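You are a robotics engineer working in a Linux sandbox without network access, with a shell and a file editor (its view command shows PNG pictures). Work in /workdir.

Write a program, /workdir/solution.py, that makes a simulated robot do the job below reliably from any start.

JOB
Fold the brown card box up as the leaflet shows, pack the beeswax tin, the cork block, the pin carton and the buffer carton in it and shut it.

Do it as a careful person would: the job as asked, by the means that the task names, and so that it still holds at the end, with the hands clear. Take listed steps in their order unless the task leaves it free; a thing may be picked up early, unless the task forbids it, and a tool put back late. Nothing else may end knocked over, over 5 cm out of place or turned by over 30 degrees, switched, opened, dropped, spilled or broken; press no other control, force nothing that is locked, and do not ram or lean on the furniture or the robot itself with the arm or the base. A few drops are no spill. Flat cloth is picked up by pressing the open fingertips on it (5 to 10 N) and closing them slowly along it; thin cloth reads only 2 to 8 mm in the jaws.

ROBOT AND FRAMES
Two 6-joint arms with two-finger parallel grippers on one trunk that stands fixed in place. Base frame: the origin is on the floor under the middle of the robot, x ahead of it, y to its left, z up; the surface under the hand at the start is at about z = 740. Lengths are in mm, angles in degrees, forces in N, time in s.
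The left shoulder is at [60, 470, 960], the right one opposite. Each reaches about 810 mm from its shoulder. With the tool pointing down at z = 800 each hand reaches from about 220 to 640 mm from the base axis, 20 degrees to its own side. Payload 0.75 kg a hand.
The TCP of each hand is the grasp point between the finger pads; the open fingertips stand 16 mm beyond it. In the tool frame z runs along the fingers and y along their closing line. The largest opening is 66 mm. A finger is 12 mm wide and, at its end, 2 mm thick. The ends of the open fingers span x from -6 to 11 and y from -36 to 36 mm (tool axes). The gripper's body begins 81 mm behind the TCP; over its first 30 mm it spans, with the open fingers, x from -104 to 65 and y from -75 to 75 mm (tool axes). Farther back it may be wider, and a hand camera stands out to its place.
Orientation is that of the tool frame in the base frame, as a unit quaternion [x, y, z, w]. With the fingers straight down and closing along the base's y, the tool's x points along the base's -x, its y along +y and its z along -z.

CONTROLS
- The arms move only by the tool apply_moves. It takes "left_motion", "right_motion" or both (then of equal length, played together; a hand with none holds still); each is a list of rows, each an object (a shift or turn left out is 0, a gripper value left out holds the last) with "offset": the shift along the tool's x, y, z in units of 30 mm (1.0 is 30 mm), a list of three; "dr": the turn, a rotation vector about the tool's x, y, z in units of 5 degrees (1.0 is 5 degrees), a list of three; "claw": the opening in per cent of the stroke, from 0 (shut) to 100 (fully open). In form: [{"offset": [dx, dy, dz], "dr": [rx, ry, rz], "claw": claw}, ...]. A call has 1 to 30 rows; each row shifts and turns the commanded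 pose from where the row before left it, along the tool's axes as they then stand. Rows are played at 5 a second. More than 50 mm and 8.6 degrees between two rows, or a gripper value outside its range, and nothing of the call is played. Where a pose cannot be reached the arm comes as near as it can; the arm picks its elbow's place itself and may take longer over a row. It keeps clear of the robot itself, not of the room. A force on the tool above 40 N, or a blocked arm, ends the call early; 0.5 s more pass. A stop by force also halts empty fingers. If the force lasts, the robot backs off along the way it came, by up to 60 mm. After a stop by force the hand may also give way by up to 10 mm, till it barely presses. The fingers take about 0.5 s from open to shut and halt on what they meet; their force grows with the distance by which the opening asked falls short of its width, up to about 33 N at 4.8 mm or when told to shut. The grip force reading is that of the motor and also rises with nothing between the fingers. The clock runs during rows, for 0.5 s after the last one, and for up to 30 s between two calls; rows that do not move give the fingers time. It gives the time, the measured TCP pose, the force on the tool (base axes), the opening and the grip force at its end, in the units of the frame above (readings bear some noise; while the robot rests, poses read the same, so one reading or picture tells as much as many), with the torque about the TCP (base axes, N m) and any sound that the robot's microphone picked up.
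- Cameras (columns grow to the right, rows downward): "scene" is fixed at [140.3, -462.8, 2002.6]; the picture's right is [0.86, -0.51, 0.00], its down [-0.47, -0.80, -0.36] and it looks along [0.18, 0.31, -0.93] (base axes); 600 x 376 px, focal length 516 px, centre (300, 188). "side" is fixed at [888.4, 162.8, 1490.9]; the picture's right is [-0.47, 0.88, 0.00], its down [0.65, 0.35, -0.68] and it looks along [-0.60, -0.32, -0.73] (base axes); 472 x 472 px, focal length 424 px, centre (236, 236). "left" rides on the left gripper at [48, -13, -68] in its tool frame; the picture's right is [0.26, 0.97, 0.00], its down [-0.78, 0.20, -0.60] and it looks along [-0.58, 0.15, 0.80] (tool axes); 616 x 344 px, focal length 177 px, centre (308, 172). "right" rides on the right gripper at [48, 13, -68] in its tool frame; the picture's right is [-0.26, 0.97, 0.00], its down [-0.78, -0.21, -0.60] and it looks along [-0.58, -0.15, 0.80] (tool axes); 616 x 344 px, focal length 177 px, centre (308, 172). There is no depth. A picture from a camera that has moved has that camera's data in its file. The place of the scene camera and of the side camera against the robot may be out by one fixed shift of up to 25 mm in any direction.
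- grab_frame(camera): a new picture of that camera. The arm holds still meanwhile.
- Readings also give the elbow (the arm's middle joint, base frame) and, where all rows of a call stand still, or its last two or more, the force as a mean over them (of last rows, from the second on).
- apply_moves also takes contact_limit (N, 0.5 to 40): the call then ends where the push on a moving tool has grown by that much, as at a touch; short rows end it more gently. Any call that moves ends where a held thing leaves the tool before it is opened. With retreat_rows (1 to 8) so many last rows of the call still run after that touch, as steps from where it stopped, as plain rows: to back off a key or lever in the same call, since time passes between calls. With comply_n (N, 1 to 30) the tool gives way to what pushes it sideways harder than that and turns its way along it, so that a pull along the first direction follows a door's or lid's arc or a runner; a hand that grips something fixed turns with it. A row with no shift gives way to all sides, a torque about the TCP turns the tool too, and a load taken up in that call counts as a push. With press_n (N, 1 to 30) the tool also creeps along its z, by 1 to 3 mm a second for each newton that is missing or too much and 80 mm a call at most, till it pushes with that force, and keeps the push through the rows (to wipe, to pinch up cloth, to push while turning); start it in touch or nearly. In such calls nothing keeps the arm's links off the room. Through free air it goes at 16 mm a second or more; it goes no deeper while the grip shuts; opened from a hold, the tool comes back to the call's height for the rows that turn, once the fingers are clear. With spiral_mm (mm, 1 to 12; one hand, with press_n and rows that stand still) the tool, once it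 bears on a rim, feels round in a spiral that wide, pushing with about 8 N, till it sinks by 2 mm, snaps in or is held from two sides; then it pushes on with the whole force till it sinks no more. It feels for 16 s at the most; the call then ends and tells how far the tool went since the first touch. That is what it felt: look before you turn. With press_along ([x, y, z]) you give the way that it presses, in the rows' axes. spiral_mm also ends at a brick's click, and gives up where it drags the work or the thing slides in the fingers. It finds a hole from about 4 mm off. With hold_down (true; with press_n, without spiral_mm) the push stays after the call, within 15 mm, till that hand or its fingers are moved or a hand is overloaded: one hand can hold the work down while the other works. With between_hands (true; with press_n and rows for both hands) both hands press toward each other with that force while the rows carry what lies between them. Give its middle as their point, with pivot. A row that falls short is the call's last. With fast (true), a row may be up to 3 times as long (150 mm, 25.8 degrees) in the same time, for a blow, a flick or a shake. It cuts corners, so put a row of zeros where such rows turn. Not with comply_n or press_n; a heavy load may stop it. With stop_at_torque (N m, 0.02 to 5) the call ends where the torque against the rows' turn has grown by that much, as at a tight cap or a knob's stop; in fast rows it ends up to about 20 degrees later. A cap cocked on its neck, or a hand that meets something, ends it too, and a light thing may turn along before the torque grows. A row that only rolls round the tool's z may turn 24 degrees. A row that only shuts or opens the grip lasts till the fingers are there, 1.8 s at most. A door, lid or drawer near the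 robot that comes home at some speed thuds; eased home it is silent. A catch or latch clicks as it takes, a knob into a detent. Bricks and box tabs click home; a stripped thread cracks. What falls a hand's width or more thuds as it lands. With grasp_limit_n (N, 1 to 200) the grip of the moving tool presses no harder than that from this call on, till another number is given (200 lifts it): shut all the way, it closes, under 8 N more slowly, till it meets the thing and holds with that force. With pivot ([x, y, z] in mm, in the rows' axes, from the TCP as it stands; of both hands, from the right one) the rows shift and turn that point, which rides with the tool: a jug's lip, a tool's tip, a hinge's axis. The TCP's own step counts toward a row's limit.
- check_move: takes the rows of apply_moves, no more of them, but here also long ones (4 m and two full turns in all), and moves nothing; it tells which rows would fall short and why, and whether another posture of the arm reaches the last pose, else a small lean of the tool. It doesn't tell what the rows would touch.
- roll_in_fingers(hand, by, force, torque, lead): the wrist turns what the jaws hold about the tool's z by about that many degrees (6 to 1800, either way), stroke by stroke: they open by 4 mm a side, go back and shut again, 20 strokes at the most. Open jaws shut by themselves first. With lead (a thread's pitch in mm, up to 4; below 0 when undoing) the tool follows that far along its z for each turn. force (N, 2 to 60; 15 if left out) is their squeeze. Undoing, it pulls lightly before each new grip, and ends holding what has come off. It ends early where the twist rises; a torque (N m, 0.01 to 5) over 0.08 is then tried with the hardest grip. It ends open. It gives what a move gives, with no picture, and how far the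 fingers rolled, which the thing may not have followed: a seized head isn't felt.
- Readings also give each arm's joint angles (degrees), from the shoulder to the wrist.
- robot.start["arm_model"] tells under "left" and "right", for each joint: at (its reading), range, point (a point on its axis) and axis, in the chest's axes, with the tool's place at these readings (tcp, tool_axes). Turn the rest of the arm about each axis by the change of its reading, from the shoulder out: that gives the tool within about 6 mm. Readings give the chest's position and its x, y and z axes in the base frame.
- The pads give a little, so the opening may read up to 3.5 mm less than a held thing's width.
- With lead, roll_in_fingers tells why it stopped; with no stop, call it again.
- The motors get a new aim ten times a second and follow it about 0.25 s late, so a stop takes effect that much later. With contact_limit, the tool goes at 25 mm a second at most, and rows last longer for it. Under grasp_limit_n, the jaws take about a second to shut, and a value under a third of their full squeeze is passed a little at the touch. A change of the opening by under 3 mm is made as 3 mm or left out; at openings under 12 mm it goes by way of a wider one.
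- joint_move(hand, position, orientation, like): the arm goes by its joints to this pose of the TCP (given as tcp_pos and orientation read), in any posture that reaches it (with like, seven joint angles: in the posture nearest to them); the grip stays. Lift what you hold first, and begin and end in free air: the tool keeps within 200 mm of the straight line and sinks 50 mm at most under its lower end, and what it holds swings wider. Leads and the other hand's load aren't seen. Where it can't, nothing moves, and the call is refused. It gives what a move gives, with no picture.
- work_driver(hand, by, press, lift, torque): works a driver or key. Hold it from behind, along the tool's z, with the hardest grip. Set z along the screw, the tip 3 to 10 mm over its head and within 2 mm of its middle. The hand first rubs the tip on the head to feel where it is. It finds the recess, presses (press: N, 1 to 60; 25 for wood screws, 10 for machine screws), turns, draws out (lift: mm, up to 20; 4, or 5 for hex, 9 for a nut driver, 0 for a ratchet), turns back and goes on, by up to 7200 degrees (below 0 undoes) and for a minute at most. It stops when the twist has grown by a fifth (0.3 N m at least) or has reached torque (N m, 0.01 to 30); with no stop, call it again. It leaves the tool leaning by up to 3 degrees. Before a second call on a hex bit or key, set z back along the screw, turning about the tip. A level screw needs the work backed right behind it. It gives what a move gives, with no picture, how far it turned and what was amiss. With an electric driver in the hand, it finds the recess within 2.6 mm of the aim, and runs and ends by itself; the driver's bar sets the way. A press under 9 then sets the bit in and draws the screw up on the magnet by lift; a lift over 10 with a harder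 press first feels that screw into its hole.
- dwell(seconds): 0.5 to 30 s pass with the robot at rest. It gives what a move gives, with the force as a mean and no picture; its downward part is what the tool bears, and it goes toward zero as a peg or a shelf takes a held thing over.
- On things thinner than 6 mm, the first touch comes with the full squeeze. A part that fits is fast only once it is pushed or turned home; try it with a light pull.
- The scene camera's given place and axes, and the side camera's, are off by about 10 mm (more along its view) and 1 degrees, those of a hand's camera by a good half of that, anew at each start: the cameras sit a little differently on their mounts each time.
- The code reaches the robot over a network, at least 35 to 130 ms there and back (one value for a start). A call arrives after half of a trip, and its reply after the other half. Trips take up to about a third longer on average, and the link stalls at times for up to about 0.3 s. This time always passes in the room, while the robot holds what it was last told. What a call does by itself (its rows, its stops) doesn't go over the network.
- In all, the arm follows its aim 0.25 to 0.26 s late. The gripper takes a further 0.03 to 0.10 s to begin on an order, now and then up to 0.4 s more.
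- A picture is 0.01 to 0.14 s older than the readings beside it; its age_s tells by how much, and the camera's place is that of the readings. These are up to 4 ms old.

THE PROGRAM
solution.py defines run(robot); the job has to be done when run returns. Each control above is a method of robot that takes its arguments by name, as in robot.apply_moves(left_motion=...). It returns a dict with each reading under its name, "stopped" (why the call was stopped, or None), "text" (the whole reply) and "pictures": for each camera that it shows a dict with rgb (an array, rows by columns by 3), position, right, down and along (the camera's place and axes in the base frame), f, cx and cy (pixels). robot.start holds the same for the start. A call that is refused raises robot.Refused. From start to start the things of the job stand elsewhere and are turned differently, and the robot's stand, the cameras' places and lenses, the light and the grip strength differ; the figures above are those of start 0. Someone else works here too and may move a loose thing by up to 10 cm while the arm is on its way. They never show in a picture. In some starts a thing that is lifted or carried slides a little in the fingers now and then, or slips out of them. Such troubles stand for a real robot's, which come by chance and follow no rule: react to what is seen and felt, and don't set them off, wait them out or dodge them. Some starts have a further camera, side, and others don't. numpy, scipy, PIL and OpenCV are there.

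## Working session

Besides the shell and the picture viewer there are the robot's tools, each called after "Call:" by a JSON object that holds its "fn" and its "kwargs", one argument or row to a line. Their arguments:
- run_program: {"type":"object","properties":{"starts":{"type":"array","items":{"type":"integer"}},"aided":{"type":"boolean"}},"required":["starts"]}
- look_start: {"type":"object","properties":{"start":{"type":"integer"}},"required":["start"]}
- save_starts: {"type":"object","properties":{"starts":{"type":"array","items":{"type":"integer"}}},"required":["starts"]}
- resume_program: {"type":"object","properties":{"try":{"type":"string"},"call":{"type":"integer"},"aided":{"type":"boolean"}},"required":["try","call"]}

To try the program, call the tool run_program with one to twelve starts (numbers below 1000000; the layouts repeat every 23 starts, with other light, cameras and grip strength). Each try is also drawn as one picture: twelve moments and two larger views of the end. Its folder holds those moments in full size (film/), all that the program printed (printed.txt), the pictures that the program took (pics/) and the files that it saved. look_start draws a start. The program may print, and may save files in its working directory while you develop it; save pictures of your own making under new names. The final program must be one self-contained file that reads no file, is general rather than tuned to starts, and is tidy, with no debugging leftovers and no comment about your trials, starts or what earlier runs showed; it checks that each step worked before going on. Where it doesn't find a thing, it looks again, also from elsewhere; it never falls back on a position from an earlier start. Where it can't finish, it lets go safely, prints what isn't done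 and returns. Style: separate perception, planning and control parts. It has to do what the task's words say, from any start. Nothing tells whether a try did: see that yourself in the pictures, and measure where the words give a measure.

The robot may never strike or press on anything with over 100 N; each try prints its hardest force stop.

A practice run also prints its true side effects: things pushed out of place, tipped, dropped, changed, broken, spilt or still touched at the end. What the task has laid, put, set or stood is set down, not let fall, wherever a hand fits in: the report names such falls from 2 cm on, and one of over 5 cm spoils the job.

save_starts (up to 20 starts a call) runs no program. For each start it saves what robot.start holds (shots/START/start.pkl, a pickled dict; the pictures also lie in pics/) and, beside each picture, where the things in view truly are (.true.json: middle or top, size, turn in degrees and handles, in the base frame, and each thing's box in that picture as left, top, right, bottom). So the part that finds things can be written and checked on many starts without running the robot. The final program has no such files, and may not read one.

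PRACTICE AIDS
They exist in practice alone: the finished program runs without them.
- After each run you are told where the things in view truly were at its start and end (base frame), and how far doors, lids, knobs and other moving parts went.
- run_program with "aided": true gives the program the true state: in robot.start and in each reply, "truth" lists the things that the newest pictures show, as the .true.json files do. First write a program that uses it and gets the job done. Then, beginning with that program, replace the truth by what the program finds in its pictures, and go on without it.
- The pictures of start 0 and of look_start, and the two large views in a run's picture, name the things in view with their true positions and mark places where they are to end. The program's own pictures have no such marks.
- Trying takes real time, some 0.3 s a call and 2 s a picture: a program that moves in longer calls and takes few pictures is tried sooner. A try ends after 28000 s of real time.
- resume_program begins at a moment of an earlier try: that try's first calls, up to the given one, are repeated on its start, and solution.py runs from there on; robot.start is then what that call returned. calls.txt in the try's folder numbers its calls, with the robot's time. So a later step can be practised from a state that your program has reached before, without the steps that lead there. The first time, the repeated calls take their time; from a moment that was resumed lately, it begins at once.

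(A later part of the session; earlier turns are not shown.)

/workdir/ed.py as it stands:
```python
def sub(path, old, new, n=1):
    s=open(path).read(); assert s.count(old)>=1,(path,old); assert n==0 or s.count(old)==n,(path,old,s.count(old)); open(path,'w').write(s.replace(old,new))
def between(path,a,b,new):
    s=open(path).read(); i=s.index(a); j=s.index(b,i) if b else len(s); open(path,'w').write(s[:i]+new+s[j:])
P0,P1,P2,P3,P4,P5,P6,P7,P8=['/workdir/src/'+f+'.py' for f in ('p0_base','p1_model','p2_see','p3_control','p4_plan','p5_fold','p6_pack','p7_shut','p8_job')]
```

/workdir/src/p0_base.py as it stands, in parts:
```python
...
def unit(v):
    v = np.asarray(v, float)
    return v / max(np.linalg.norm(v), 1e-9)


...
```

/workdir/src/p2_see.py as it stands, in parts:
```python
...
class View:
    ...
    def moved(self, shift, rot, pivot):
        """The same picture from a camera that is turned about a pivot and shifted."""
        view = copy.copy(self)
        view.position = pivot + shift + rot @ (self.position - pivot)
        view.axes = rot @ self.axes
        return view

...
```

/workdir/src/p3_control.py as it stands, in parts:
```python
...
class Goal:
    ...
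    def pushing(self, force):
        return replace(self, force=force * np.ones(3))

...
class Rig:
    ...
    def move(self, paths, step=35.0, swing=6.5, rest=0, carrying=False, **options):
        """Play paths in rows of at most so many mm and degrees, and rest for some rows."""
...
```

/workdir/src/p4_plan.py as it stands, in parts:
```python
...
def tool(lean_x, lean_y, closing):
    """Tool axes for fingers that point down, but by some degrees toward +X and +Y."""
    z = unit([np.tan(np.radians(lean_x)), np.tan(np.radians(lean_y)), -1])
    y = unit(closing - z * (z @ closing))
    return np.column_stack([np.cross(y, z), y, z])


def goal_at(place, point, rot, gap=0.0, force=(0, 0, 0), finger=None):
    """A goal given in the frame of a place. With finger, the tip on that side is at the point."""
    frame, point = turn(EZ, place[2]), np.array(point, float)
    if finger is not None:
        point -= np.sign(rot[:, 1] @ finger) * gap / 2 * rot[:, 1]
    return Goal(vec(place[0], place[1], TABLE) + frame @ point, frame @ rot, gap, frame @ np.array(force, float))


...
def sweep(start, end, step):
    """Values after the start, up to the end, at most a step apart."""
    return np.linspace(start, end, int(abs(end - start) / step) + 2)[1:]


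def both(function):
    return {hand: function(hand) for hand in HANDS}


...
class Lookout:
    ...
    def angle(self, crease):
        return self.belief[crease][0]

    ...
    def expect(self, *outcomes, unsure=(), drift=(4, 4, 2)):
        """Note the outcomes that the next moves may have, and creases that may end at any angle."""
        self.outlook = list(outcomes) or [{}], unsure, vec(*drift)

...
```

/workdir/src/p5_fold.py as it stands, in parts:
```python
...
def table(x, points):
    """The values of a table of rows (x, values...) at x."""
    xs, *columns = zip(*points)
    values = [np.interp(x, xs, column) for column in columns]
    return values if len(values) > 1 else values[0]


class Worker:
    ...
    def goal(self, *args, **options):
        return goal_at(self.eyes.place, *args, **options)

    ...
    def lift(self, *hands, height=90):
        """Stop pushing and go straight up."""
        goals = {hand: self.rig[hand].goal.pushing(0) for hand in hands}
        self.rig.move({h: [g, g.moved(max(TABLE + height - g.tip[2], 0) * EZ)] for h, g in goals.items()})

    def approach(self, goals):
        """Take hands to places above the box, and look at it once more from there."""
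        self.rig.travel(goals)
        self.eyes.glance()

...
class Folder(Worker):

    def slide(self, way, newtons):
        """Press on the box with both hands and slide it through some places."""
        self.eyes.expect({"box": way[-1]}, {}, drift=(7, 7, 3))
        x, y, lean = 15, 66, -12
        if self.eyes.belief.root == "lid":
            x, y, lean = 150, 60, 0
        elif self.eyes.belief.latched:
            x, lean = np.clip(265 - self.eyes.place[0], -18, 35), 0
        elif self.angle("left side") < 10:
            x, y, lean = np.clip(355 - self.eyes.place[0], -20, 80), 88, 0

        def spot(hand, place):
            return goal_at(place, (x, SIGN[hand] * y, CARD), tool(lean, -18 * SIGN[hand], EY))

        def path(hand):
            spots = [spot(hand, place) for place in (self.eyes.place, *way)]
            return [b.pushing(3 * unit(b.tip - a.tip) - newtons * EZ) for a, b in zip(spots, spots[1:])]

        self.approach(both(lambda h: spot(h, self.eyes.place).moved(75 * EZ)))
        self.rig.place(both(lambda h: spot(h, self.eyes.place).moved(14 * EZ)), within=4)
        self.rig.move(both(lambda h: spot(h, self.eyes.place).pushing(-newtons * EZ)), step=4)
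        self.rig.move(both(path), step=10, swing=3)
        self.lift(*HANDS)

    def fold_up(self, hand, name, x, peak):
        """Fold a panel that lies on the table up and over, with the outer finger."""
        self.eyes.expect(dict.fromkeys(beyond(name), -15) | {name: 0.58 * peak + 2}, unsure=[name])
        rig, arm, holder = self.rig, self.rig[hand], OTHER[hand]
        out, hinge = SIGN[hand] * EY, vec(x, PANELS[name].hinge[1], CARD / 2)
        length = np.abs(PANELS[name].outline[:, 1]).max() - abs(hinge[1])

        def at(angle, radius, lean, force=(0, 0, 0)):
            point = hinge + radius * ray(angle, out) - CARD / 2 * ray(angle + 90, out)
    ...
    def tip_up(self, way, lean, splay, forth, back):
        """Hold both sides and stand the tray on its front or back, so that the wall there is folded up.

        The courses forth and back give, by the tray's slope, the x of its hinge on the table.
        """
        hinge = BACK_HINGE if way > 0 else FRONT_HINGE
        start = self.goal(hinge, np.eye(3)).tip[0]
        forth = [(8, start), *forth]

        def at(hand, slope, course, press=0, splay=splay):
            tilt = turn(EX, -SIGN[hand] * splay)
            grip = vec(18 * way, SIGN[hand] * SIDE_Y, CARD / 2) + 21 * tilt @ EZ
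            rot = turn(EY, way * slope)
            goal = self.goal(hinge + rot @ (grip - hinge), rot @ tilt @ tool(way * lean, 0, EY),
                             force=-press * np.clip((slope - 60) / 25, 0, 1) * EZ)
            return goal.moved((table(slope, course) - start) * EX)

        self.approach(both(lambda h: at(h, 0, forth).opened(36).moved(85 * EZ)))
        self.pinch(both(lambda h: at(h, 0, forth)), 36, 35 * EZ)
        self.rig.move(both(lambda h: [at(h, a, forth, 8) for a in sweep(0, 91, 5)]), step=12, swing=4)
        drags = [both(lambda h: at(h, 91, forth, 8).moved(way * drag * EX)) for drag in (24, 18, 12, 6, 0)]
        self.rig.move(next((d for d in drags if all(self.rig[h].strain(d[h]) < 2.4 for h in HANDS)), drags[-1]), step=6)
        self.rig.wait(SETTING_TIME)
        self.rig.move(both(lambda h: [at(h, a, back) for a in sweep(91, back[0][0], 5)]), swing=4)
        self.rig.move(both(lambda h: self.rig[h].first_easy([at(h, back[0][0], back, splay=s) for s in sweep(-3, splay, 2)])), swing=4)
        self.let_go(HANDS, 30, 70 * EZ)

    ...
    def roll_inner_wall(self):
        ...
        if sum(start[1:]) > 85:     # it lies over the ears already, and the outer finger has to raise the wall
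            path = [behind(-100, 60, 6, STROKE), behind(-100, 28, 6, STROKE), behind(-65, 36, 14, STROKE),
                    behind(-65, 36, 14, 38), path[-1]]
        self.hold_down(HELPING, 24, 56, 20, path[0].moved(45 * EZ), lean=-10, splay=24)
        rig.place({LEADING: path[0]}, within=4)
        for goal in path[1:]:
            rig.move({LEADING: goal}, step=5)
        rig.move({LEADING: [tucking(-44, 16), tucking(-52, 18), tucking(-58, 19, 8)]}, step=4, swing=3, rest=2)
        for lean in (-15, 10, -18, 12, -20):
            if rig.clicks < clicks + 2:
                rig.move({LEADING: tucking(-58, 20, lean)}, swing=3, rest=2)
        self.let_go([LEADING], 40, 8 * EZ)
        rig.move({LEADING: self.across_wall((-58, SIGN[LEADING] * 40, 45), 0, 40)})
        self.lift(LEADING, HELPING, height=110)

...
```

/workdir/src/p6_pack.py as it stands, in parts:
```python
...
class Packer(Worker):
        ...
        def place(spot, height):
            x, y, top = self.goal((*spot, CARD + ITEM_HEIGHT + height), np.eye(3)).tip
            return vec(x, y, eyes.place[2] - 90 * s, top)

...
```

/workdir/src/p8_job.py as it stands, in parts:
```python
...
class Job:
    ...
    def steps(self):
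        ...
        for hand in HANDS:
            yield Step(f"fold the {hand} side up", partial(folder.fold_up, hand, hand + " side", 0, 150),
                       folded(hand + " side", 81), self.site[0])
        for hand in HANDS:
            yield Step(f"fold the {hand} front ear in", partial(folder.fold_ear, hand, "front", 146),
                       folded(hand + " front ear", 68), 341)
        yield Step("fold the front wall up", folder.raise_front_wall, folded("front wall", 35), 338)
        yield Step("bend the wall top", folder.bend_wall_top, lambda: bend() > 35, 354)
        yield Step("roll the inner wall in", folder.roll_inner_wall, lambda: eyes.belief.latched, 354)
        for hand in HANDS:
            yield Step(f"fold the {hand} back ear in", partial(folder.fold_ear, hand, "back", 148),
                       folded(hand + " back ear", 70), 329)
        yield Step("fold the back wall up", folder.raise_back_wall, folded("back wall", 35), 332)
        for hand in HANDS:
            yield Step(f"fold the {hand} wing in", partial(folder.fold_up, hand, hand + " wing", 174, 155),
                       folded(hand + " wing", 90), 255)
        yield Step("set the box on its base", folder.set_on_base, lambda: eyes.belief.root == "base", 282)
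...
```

```bash
cd /workdir && for s in 24 25 26; do ./L 085_start$s 7 8 | grep "==\|bend_wall:25[89]\|FIT\|roll_inn" | cut -c1-170; echo; done; for d in runs/079* runs/085*; do echo $d; grep "tip_up:21[46]" $d/log.txt | sed 's/ R(.*|/ |/' | cut -c1-150; done
```

```text
== 7 bend the wall top @ 123 t=385 real=269 
#133 bend_wall:258 R(-72.6,-37.0,47.1) e(-2.9,3.0,-3.2) P(-1,-3,-6) w1.9  | FW=42 WT=91 IW=8 
#134 bend_wall:259  |  
  FIT 137 0.69 308 base (349,-55,-0) off(-3.2,-0.2,-0.3) LS=87(+0) RS=87(-0) LFE=87(+1) RFE=87(+1) LBE=-17(-0) RBE=-14(-0) FW=47(-0) WT=51(-3) BW=4(+2) 
== 8 roll the inner wall in @ 140 t=452 real=313 
#146 roll_inne:290 R(-101.6,-37.8,73.5) e(-0.2,2.0,1.0) P(0,0,-2) w4.3  |  
#147 roll_inne:292 R(-95.9,-38.7,70.2) e(-1.4,1.1,0.9) P(1,3,-1) w17.4  |  
#148 roll_inne:292 R(-78.9,-38.9,71.0) e(0.1,0.9,-0.2) P(2,2,-1) w29.8  | FW=64 WT=56 
#149 roll_inne:292 R(-65.6,-39.4,60.7) e(-2.2,0.4,-0.8) P(1,-1,-3) w41.2  | FW=73 WT=71 
#150 roll_inne:292 R(-53.3,-40.1,46.1) e(-3.0,-0.2,-1.1) P(0,-1,-4) w44.0  | FW=82 WT=83 IW=6 
#151 roll_inne:292 R(-49.9,-40.3,35.7) e(-4.0,-0.5,-1.5) P(2,3,-6) w41.2  | LS=90 RS=90 LFE=90 RFE=90 FW=85 WT=96 IW=9 
#152 roll_inne:292 R(-50.9,-40.2,25.1) e(-3.4,-0.3,-0.5) P(-2,1,-4) w36.3  | FW=87 WT=94 IW=35 
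#153 roll_inne:292 R(-51.4,-40.1,22.5) e(0.0,-0.2,4.2) P(-3,3,-6) w25.1  | WT=98 IW=46 
#154 roll_inne:293 R(-53.9,-39.9,21.6) e(4.1,0.1,2.6) P(3,1,-4) w17.1  | WT=96 IW=62 
#155 roll_inne:296 R(-53.6,-39.8,23.6) e(4.4,0.2,3.6) P(8,5,-8) w20.5  | LFE=93 RFE=93 FW=91 WT=88 IW=70 
#156 roll_inne:296 R(-55.8,-39.4,24.5) e(2.2,0.6,4.5) P(2,-2,-3) w10.2  | box=353,-54,0 LFE=90 RFE=90 WT=66 IW=113 
#157 roll_inne:296 R(-57.6,-39.1,22.0) e(0.4,0.9,2.0) P(11,7,-7) w12.4 heard: click, click | WT=81 IW=100 
#159 roll_inne:298 R(-59.1,-40.1,46.0) e(-1.1,-0.1,1.0) P(-3,-4,3) w40.3  |  
  FIT 118 0.72 253 base (350,-55,0) off(-2.7,-0.6,0.1) LBE=-17(-0) RBE=-14(+0) 

== 7 bend the wall top @ 150 t=422 real=288 
#162 bend_wall:258 R(-73.0,-38.2,46.6) e(-3.2,1.8,-3.7) P(-1,-4,-6) w2.0  | FW=44 WT=88 IW=9 
#163 bend_wall:259  | IW=7 
  FIT 146 0.70 323 base (351,-38,-0) off(-2.9,-1.4,-0.4) LS=86(+0) RS=90(+0) LFE=87(+0) RFE=89(+1) LBE=-17(-1) RBE=-26(-0) FW=47(+0) WT=50(-2) 
== 8 roll the inner wall in @ 169 t=490 real=331 
#175 roll_inne:290 R(-102.0,-37.3,73.5) e(-0.9,2.1,0.6) P(0,-1,-1) w2.4  |  
#176 roll_inne:292 R(-96.3,-39.6,69.6) e(-2.1,-0.2,-0.2) P(3,4,-1) w17.0  |  
#177 roll_inne:292 R(-78.7,-39.2,70.9) e(0.3,0.2,-0.3) P(3,3,-1) w29.6  | FW=64 WT=55 
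#178 roll_inne:292 R(-63.7,-40.3,62.3) e(-0.4,-0.9,0.9) P(1,-1,-3) w41.1  | FW=76 WT=66 
#179 roll_inne:292 R(-50.4,-41.3,48.5) e(-0.2,-1.9,1.2) P(0,-1,-4) w41.1  | LFE=93 FW=86 WT=78 IW=5 
#180 roll_inne:292 R(-48.9,-41.5,36.5) e(-3.1,-2.1,-0.6) P(2,2,-5) w41.5  | LS=90 WT=95 IW=7 
#181 roll_inne:292 R(-50.7,-41.7,27.1) e(-3.4,-2.2,1.5) P(-1,3,-7) w35.4  | LFE=90 RFE=90 FW=88 WT=98 IW=31 
#182 roll_inne:292 R(-52.1,-41.6,22.8) e(-0.8,-2.1,4.5) P(-2,5,-7) w25.2  | box=354,-38,-1 IW=49 
#183 roll_inne:293 R(-53.6,-41.1,22.7) e(4.4,-1.1,3.7) P(2,0,-2) w17.0  | WT=96 IW=62 
#184 roll_inne:296 R(-53.5,-40.9,26.1) e(4.5,-0.9,6.1) P(10,10,-12) w19.7  | LFE=93 RFE=93 FW=91 WT=88 IW=70 
#185 roll_inne:296 R(-55.8,-40.5,27.5) e(2.2,-0.5,7.5) P(5,2,-6) w10.2  | box=354,-37,0 LFE=90 RFE=90 WT=66 IW=112 
#186 roll_inne:296 R(-57.6,-39.8,24.9) e(0.4,0.2,4.9) P(12,10,-9) w12.2 heard: click, click | box=355,-37,0 WT=81 IW=100 
#188 roll_inne:298 R(-58.4,-39.9,46.3) e(-0.4,0.1,1.3) P(-2,-4,2) w40.5  |  
  FIT 119 0.71 262 base (353,-39,-0) off(-2.2,-0.9,-0.3) LBE=-17(-0) RBE=-25(+0) 

== 7 bend the wall top @ 138 t=417 real=283 
#147 bend_wall:258 R(-71.0,-38.5,48.1) e(-1.2,1.5,-2.2) P(0,-3,-5) w2.0  | FW=45 WT=88 IW=9 
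#148 bend_wall:259  | box=348,-35,-3 IW=7 
  FIT 161 0.75 322 base (351,-35,-4) off(3.3,0.3,-0.6) LS=87(+0) RS=89(+1) LFE=87(+0) RFE=88(+1) LBE=-13(+0) RBE=-17(-0) FW=49(-0) WT=49(-2) 
== 8 roll the inner wall in @ 154 t=484 real=326 
#160 roll_inne:290 R(-99.6,-39.7,75.4) e(0.5,0.5,1.5) P(1,0,-2) w4.7  |  
#161 roll_inne:292 R(-94.8,-37.4,71.4) e(-1.6,2.7,0.8) P(1,3,-1) w17.6  |  
#162 roll_inne:292 R(-79.6,-37.9,71.4) e(-0.2,2.3,0.2) P(1,2,-1) w29.4  | FW=63 WT=56 
#163 roll_inne:292 R(-64.1,-39.8,60.9) e(-0.4,0.4,-0.5) P(1,-2,-2) w41.1  | FW=76 WT=68 
#164 roll_inne:292 R(-52.4,-40.2,45.8) e(-1.8,0.0,-1.4) P(1,-2,-4) w44.1  | LFE=90 RFE=89 FW=84 WT=82 IW=6 
#165 roll_inne:292 R(-49.4,-40.3,35.6) e(-3.2,-0.2,-1.6) P(1,3,-6) w41.2  | LS=90 RS=90 FW=86 WT=96 IW=9 
#166 roll_inne:292 R(-52.1,-40.4,24.8) e(-4.3,-0.2,-0.8) P(0,5,-6) w36.9  | WT=93 IW=40 
#167 roll_inne:292 R(-51.7,-39.3,20.2) e(0.0,0.9,1.9) P(-2,4,-8) w27.3  | box=348,-35,-4 FW=88 WT=98 IW=48 
#168 roll_inne:293 R(-54.1,-39.0,20.2) e(3.9,1.0,1.2) P(1,-5,2) w17.6  | WT=96 IW=63 
#169 roll_inne:296 R(-53.0,-39.2,21.5) e(5.0,0.8,1.5) P(9,8,-6) w22.1  | box=349,-36,-3 LFE=92 RFE=93 FW=91 WT=88 IW=71 
#170 roll_inne:296 R(-55.6,-39.4,22.8) e(2.4,0.6,2.8) P(3,-2,-1) w10.1  | box=349,-35,-3 LFE=90 RFE=90 WT=69 IW=110 
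#171 roll_inne:296 R(-57.8,-38.5,20.7) e(0.2,1.5,0.7) P(10,8,-5) w13.0 heard: click, click | WT=80 IW=100 
#173 roll_inne:298 R(-58.4,-39.8,44.1) e(-0.4,0.2,-0.9) P(-3,-4,2) w40.0  |  
  FIT 138 0.77 268 base (353,-35,-3) off(3.8,0.4,-0.1) LBE=-13(-0) RBE=-17(-0) 

runs/079_start11
#129 tip_up:216  | box=348,5,3/t89 
#227 tip_up:216  | box=186,11,4/t91 LBE=112 RBE=112 
runs/079_start22
#130 tip_up:216  | box=400,-26,0/t90 RS=76 
#231 tip_up:216  | box=179,-32,-1/t92 LBE=114 RBE=114 
runs/079_start4
#134 tip_up:216  | box=350,-101,0/t90 
#239 tip_up:216  | box=178,-102,0/t92 LBE=115 RBE=115 
runs/079_start8
#120 tip_up:216  | box=344,-12,-3/t89 LFE=90 
#229 tip_up:216  | box=177,-24,-2/t92 LBE=120 RBE=119 
runs/085_start23
#119 tip_up:214 L(81.0,109.4,50.5) e(10.5,-0.6,5.9) P(0,-1,-7) w1.9 | box=344,-38,1/t59 FW=60 
#120 tip_up:214 L(73.8,108.5,50.8) e(3.3,-1.5,6.2) P(4,-4,-19) w2.3 | box=344,-38,1/t68 LS=80 FW=68 
#121 tip_up:216 L(52.8,110.4,50.8) e(6.3,0.3,6.2) P(-4,2,-6) w2.3 | box=344,-38,1/t69 
#221 tip_up:214 L(-73.1,107.7,49.7) e(15.1,0.9,5.1) P(2,-2,-7) w1.9 | box=199,-41,-1/t66 LS=86 RFE=87 BW=66 
#222 tip_up:214 L(-88.1,106.2,45.4) e(0.1,-0.6,0.8) P(4,-5,-16) w2.3 | box=198,-41,-1/t53 LS=88 BW=53 
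#223 tip_up:216 L(-75.0,105.3,45.3) e(-10.8,-1.6,0.7) P(9,-8,-17) w1.9 | box=212,-43,1/t54 LS=90 RS=90 
#248 tip_up:214 L(-71.8,107.8,49.2) e(14.6,1.0,4.6) P(1,-2,-5) w1.9 | box=195,-43,-1/t69 LS=86 BW=69 
#249 tip_up:214 L(-72.4,107.8,46.2) e(13.9,1.0,1.6) P(-3,0,-16) w1.9 | box=185,-43,-1/t82 RS=85 BW=82 
#250 tip_up:216 L(-64.6,107.3,42.8) e(-2.3,0.4,-1.8) P(5,-5,-12) w1.9 | box=185,-43,-1/t90 RS=88 LBE=90 RBE=90 BW=90 
runs/085_start24
#113 tip_up:214 L(76.8,111.7,51.7) e(6.3,-2.6,7.1) P(3,-3,-11) w1.9 | box=402,-55,-2/t70 FW=71 
#114 tip_up:214 L(67.8,111.5,47.2) e(-2.8,-2.7,2.6) P(6,-5,-18) w1.9 | box=371,-55,-1/t89 LS=80 LFE=89 RFE=89 FW=89 
#115 tip_up:216 L(49.5,113.3,47.5) e(3.0,-0.4,2.9) P(-5,4,-5) w1.9 | box=351,-53,-2/t89 
#213 tip_up:214 L(-67.3,118.7,49.3) e(17.0,-0.7,4.7) P(1,-4,-5) w1.9 | box=334,-65,5/t69 
#214 tip_up:214 L(-70.2,119.6,45.4) e(14.1,0.1,0.8) P(-2,-1,-13) w1.9 | box=178,-62,4/t87 BW=88 
#215 tip_up:216 L(-66.2,119.1,43.1) e(-5.9,1.4,-1.5) P(8,-12,-15) w1.9 | box=178,-62,4/t92 LBE=117 RBE=117 BW=92 
runs/085_start25
#140 tip_up:214 L(76.1,111.2,49.7) e(7.3,-2.2,5.0) P(2,-1,-9) w1.7 | box=404,-38,-1/t70 LS=79 FW=70 
#141 tip_up:214 L(65.2,112.1,45.6) e(-3.6,-1.4,1.0) P(6,-5,-18) w1.7 | box=370,-37,-1/t88 RS=80 LFE=89 FW=89 
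#142 tip_up:216 L(46.4,113.5,46.0) e(1.6,0.4,1.4) P(-3,4,-4) w1.7 | box=350,-36,-1/t89 RS=78 
#246 tip_up:214 L(-79.1,107.6,49.9) e(13.4,-0.6,5.3) P(1,-1,-5) w2.0 | box=340,-34,0/t69 LBE=88 RBE=88 
#247 tip_up:214 L(-79.6,107.6,46.5) e(12.9,-0.5,1.9) P(-3,0,-14) w2.0 | box=178,-34,-1/t87 BW=88 
#248 tip_up:216 L(-76.4,107.5,45.0) e(-7.9,-0.6,0.4) P(8,-8,-17) w1.7 | box=178,-34,-1/t91 LBE=101 RBE=101 BW=91 
runs/085_start26
#128 tip_up:214 L(73.1,119.5,49.8) e(8.7,-0.8,5.2) P(3,-1,-9) w1.9 | box=400,-31,-3/t70 FW=70 
#129 tip_up:214 L(64.5,118.6,47.9) e(0.1,-1.8,3.2) P(7,-5,-19) w1.9 | box=375,-29,-4/t83 LS=80 FW=83 
#130 tip_up:216 L(45.6,119.4,48.0) e(5.1,0.5,3.4) P(-5,4,-6) w1.9 | box=355,-27,-4/t83 
#230 tip_up:214 L(-75.0,102.6,48.5) e(12.6,-0.2,3.9) P(2,-3,-5) w2.0 | box=191,-39,-2/t69 RBE=88 BW=69 
#231 tip_up:214 L(-77.4,101.2,45.5) e(10.1,-1.6,0.9) P(-2,-1,-14) w2.1 | box=173,-40,-2/t86 BW=86 
#232 tip_up:216 L(-72.0,101.3,43.2) e(-8.5,-2.2,-1.4) P(7,-8,-14) w1.9 | box=174,-40,-2/t91 LBE=109 RBE=109 BW=92 
```

```bash
cd /workdir && python3 - <<'E'
from ed import *
between(P5,'    def slide(self','    def fold_up','''    def slide(self, way, newtons):
        """Press on the box with the edges of the pads and slide it through some places."""
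        self.eyes.expect({"box": way[-1]}, {}, drift=(7, 7, 3))
        x, y = np.clip(275 - self.eyes.place[0], 0, 35), 68
        if self.eyes.belief.root == "lid":
            x, y = 150, 66
        elif self.angle("left side") < 10:
            x, y = np.clip(355 - self.eyes.place[0], -20, 80), 88

        def spot(hand, place):
            return goal_at(place, (x, SIGN[hand] * y, CARD + 1), tool(0, -10 * SIGN[hand], -SIGN[hand] * EX))

        def path(hand):
            spots = [spot(hand, place) for place in (self.eyes.place, *way)]
            return [b.pushing(2 * unit(b.tip - a.tip) - newtons * EZ) for a, b in zip(spots, spots[1:])]

        self.approach(both(lambda h: spot(h, self.eyes.place).moved(75 * EZ)))
        self.rig.place(both(lambda h: spot(h, self.eyes.place).moved(14 * EZ)), within=4)
        self.rig.move(both(lambda h: spot(h, self.eyes.place).pushing(-newtons * EZ)), step=4)
        self.rig.move(both(path), step=10, swing=3)
        self.lift(*HANDS)

''')
sub(P5,'''            goal = self.goal(hinge + rot @ (grip - hinge), rot @ tilt @ tool(way * lean, 0, EY),
                             force=-press * np.clip((slope - 60) / 25, 0, 1) * EZ)
            return goal.moved((table(slope, course) - start) * EX)
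''','''            goal = self.goal(hinge + rot @ (grip - hinge), rot @ tilt @ tool(way * lean, 0, EY), force=-press * EZ)
            return goal.moved((table(slope, course) - start) * EX)

        def rising(hand):
            """The hinge goes clear of the table, whose friction would twist the tray in the fingers."""
            return [at(hand, a, forth).moved(min(a / 4, 3) * EZ) for a in sweep(0, 91, 5)] + [at(hand, 91, forth, 8)]
''')
sub(P5,"self.rig.move(both(lambda h: [at(h, a, forth, 8) for a in sweep(0, 91, 5)]), step=12, swing=4)","self.rig.move(both(rising), step=12, swing=4)")
sub(P5,'''        for lean in (-15, 10, -18, 12, -20):
''','''        for lean in (-15, 10, -18, 12, *4 * (-20, 14), -22):
''')
sub(P8,"lambda: eyes.belief.latched, 354)","lambda: eyes.belief.latched and self.rig.clicks, 354)")
E
cat dry.py
```

```text
"""dry run: reach, joint jumps, clearances"""
import os,sys,pickle,inspect,traceback,collections
sys.path.insert(0,'/workdir/src')
from p8_job import *
import p3_control
from col import grip,pdist
S=pickle.load(open('/workdir/shots/0/start.pkl','rb'))
def stack():
    f=sys._getframe(1); o=[]
    while f: o.append(FI(f.f_code.co_filename,f.f_lineno,f.f_code.co_name)); f=f.f_back
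    return o
FI=collections.namedtuple('FI','filename lineno function')
class Fake:
    start=S; Refused=KeyError
    def __getattr__(s,n): return lambda **k:{'stopped':None,'text':''}
G={}
def cloud(g):
    k=int(g.gap//8)
    if k not in G: G[k]=np.vstack([p[::5] for p in grip(min(k*8+4,66)).values()])
    return G[k]@g.rot.T+g.tip
def dry(site,first=1,items=None,verbose=False):
    job=Job(Fake()); rig=job.rig; eyes=job.eyes; res=collections.OrderedDict(); cur={}
    def take(r):
        rig.reading=r
        for a in rig.arms.values(): a.q=a.aim.copy(); a.tip,a.rot=a.goal.tip,a.goal.rot; a.gap=max(a.goal.gap,getattr(job,'fakegap',2))
    rig.take=take
    def note(k,v,f=min):
        fr=[x for x in stack() if re.search('p[4-8]_',x.filename)]
        d=res.setdefault(cur['n'],{})
        if k not in d or f(v,d[k][0])==v: d[k]=(v,fr[0].lineno if len(fr)<3 else '%d<%d'%(fr[0].lineno,fr[1].lineno))
    add=p3_control.add_rows
    def add2(rows,arms,goals):
        q0={h:arms[h].aim.copy() for h in goals}; n=add(rows,arms,goals)
        C={h:cloud(arms[h].goal if h in arms else rig[h].goal) for h in HANDS}
        d=cKDTree(C['left']).query(C['right'],distance_upper_bound=30)[0].min()
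        if d<15: note('hands',round(d))
        free=any(x.function=='travel' for x in stack())
        for h in goals:
            a=arms[h]; j=np.degrees(abs(a.aim-q0[h]).max())
            if j>14: note('jump',round(j),max)
            lim=np.degrees(np.minimum(a.aim-a.chain.limits[:,0],a.chain.limits[:,1]-a.aim))
            if lim.min()<6: note('lim%s%d'%(h[0],lim.argmin()),round(lim.min()))
            if np.degrees(a.aim[2])>0 and 0: pass
            w=np.linalg.norm(a.goal.tip-216*a.goal.rot[:,2]-vec(60,SIGN[h]*470,960)); note('el'+h[0],round(w),max)
            p=C[h]; dx=p[:,0]-180; dz=np.maximum(786-p[:,2],p[:,2]-850); d=np.where((dx<0)&(dz<0),np.maximum(dx,dz),np.hypot(np.maximum(dx,0),np.maximum(dz,0))).min()
            if d<15: note('plat',round(d))
            if not free:
                pb=p[(p-a.goal.tip)@a.goal.rot[:,2]<-80]
                for k,(R,t) in eyes.belief.box.frames().items():
                    if k in('lid','flap','left wing','right wing') and cur['n'][:2]>='12' and cur['n'][1]!=' ':
                        d=pdist((pb-t)@R,PANELS[k].outline).min()
                        if d<12: note('body:'+k,round(d))
            if free and p[:,2].min()<960:
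                for k,(R,t) in eyes.belief.box.frames().items():
                    d=pdist((p-t)@R,PANELS[k].outline).min()
                    if d<10: note('box:'+k,round(d))
        return n
    p3_control.add_rows=add2
    def survey(troubled=False):
        if troubled: raise Failed('troubled')
        eyes.belief=eyes.expecting(eyes.outlook[0][0],eyes.outlook[2]); eyes.expect(); eyes.hover()
    eyes.glance=lambda *a,**k:None; eyes.hand_shots=lambda:[]
    import p4_plan,types; p4_plan.fit_edges=lambda b,*a,**k:types.SimpleNamespace(belief=b,match=types.SimpleNamespace(support=lambda *a:(1,100)))
    eyes.survey=survey; eyes.belief.set('box',site,1); job.site=vec(*site); job.room=Room(np.zeros((1,3))); eyes.park(); 
    if hasattr(sys.modules[__name__],'setup'): setup(job,items)
    try:
        for i,step in enumerate(job.steps()):
            cur['n']='%d %s'%(i,step.name)
            if i==0: eyes.hover()
            if i<1: continue
            if i<int(os.environ.get('FROM',0)):
                m=rig.move; rig.move=lambda *a,**k:None; g=Arm.glide; Arm.glide=lambda s,*x,**k:list(x); th=job.folder.take_hold; job.folder.take_hold=lambda *a,**k:None
                with suppress(Failed): step.action()
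                del rig.move,job.folder.take_hold; Arm.glide=g; eyes.belief=eyes.expecting(eyes.outlook[0][0],eyes.outlook[2]); eyes.expect(); continue
            try:
                if step.x: job.bring_to(step.x); eyes.belief.set('box',(step.x+float(sys.argv[3]),*site[1:]),1)
                step.action(); survey()
            except Failed as e: res.setdefault(cur['n'],{})['FAIL']=(str(e),[x.lineno for x in traceback.extract_tb(e.__traceback__) if re.search('p[5-8]_',x.filename)]); eyes.hover()
    finally: p3_control.add_rows=add
    for n,d in res.items():
        d={k:v for k,v in d.items() if not k.startswith('el') or v[0]>int(sys.argv[1])}
        if d: print('  ',n,' '.join('%s=%s@%s'%(k,*v) for k,v in d.items()))
IT=[dict(zip(ITEMS,v)) for v in ([(581,278,-77),(500,260,-69),(507,-416,18),(539,-493,29)],[(459,142,-103),(301,225,-79),(487,-202,35),(290,-409,-38)])]
def setup(job,items):
    e=job.eyes; it=IT[int(os.environ.get('IT',0))]
    def spot(name,*a): e.belief.set(name,[*it[name],767],1); e.seen.add(name); job.fakegap=ITEMS[name].width; return True
    def confirm(name,place): e.belief.set(name,place,1); job.fakegap=2 if place[3]<765 else job.fakegap; return True
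    e.spot=spot; e.confirm=confirm
if __name__=='__main__':
    _p=Lookout.park
    def park(self):
        for h in HANDS:
            a=self.rig[h]; a.goal=Goal(vec(260,SIGN[h]*680,1000),turn(EZ,SIGN[h]*35)@tool(0,0,EY),66); a.aim=a.joints_for(a.goal,a.chain.rest); a.command=a.tcp_at(a.aim)
    Lookout.park=park
    for site in eval(sys.argv[2]): print(site); dry(site)
```

```bash
cd /workdir && ls && wc -l src/* && cat R B L
```

```text
B
L
LL
R
S
__pycache__
an1.py
an2.py
an3.py
an4.py
an5.py
avg.npy
avg.py
col.py
dev.py
dry.py
dv.py
ed.py
ex.py
ex1.py
fits.pkl
geo0.py
kin.py
mont.py
old
old_p2_see.py
pics
pv.py
rect.py
runs
shots
solution.py
src
start0
t1.py
t10.py
t11.py
t12.py
t13.py
t2.py
t3.py
t4.py
t5.py
t6.py
t7.py
t8.py
t9.py
v
vf.py
      0 src/__pycache__
      9 src/head.txt
     55 src/p0_base.py
    205 src/p1_model.py
    559 src/p2_see.py
    260 src/p3_control.py
    237 src/p4_plan.py
    345 src/p5_fold.py
    118 src/p6_pack.py
    101 src/p7_shut.py
    107 src/p8_job.py
   1996 totalwc: src/__pycache__: Is a directory
```

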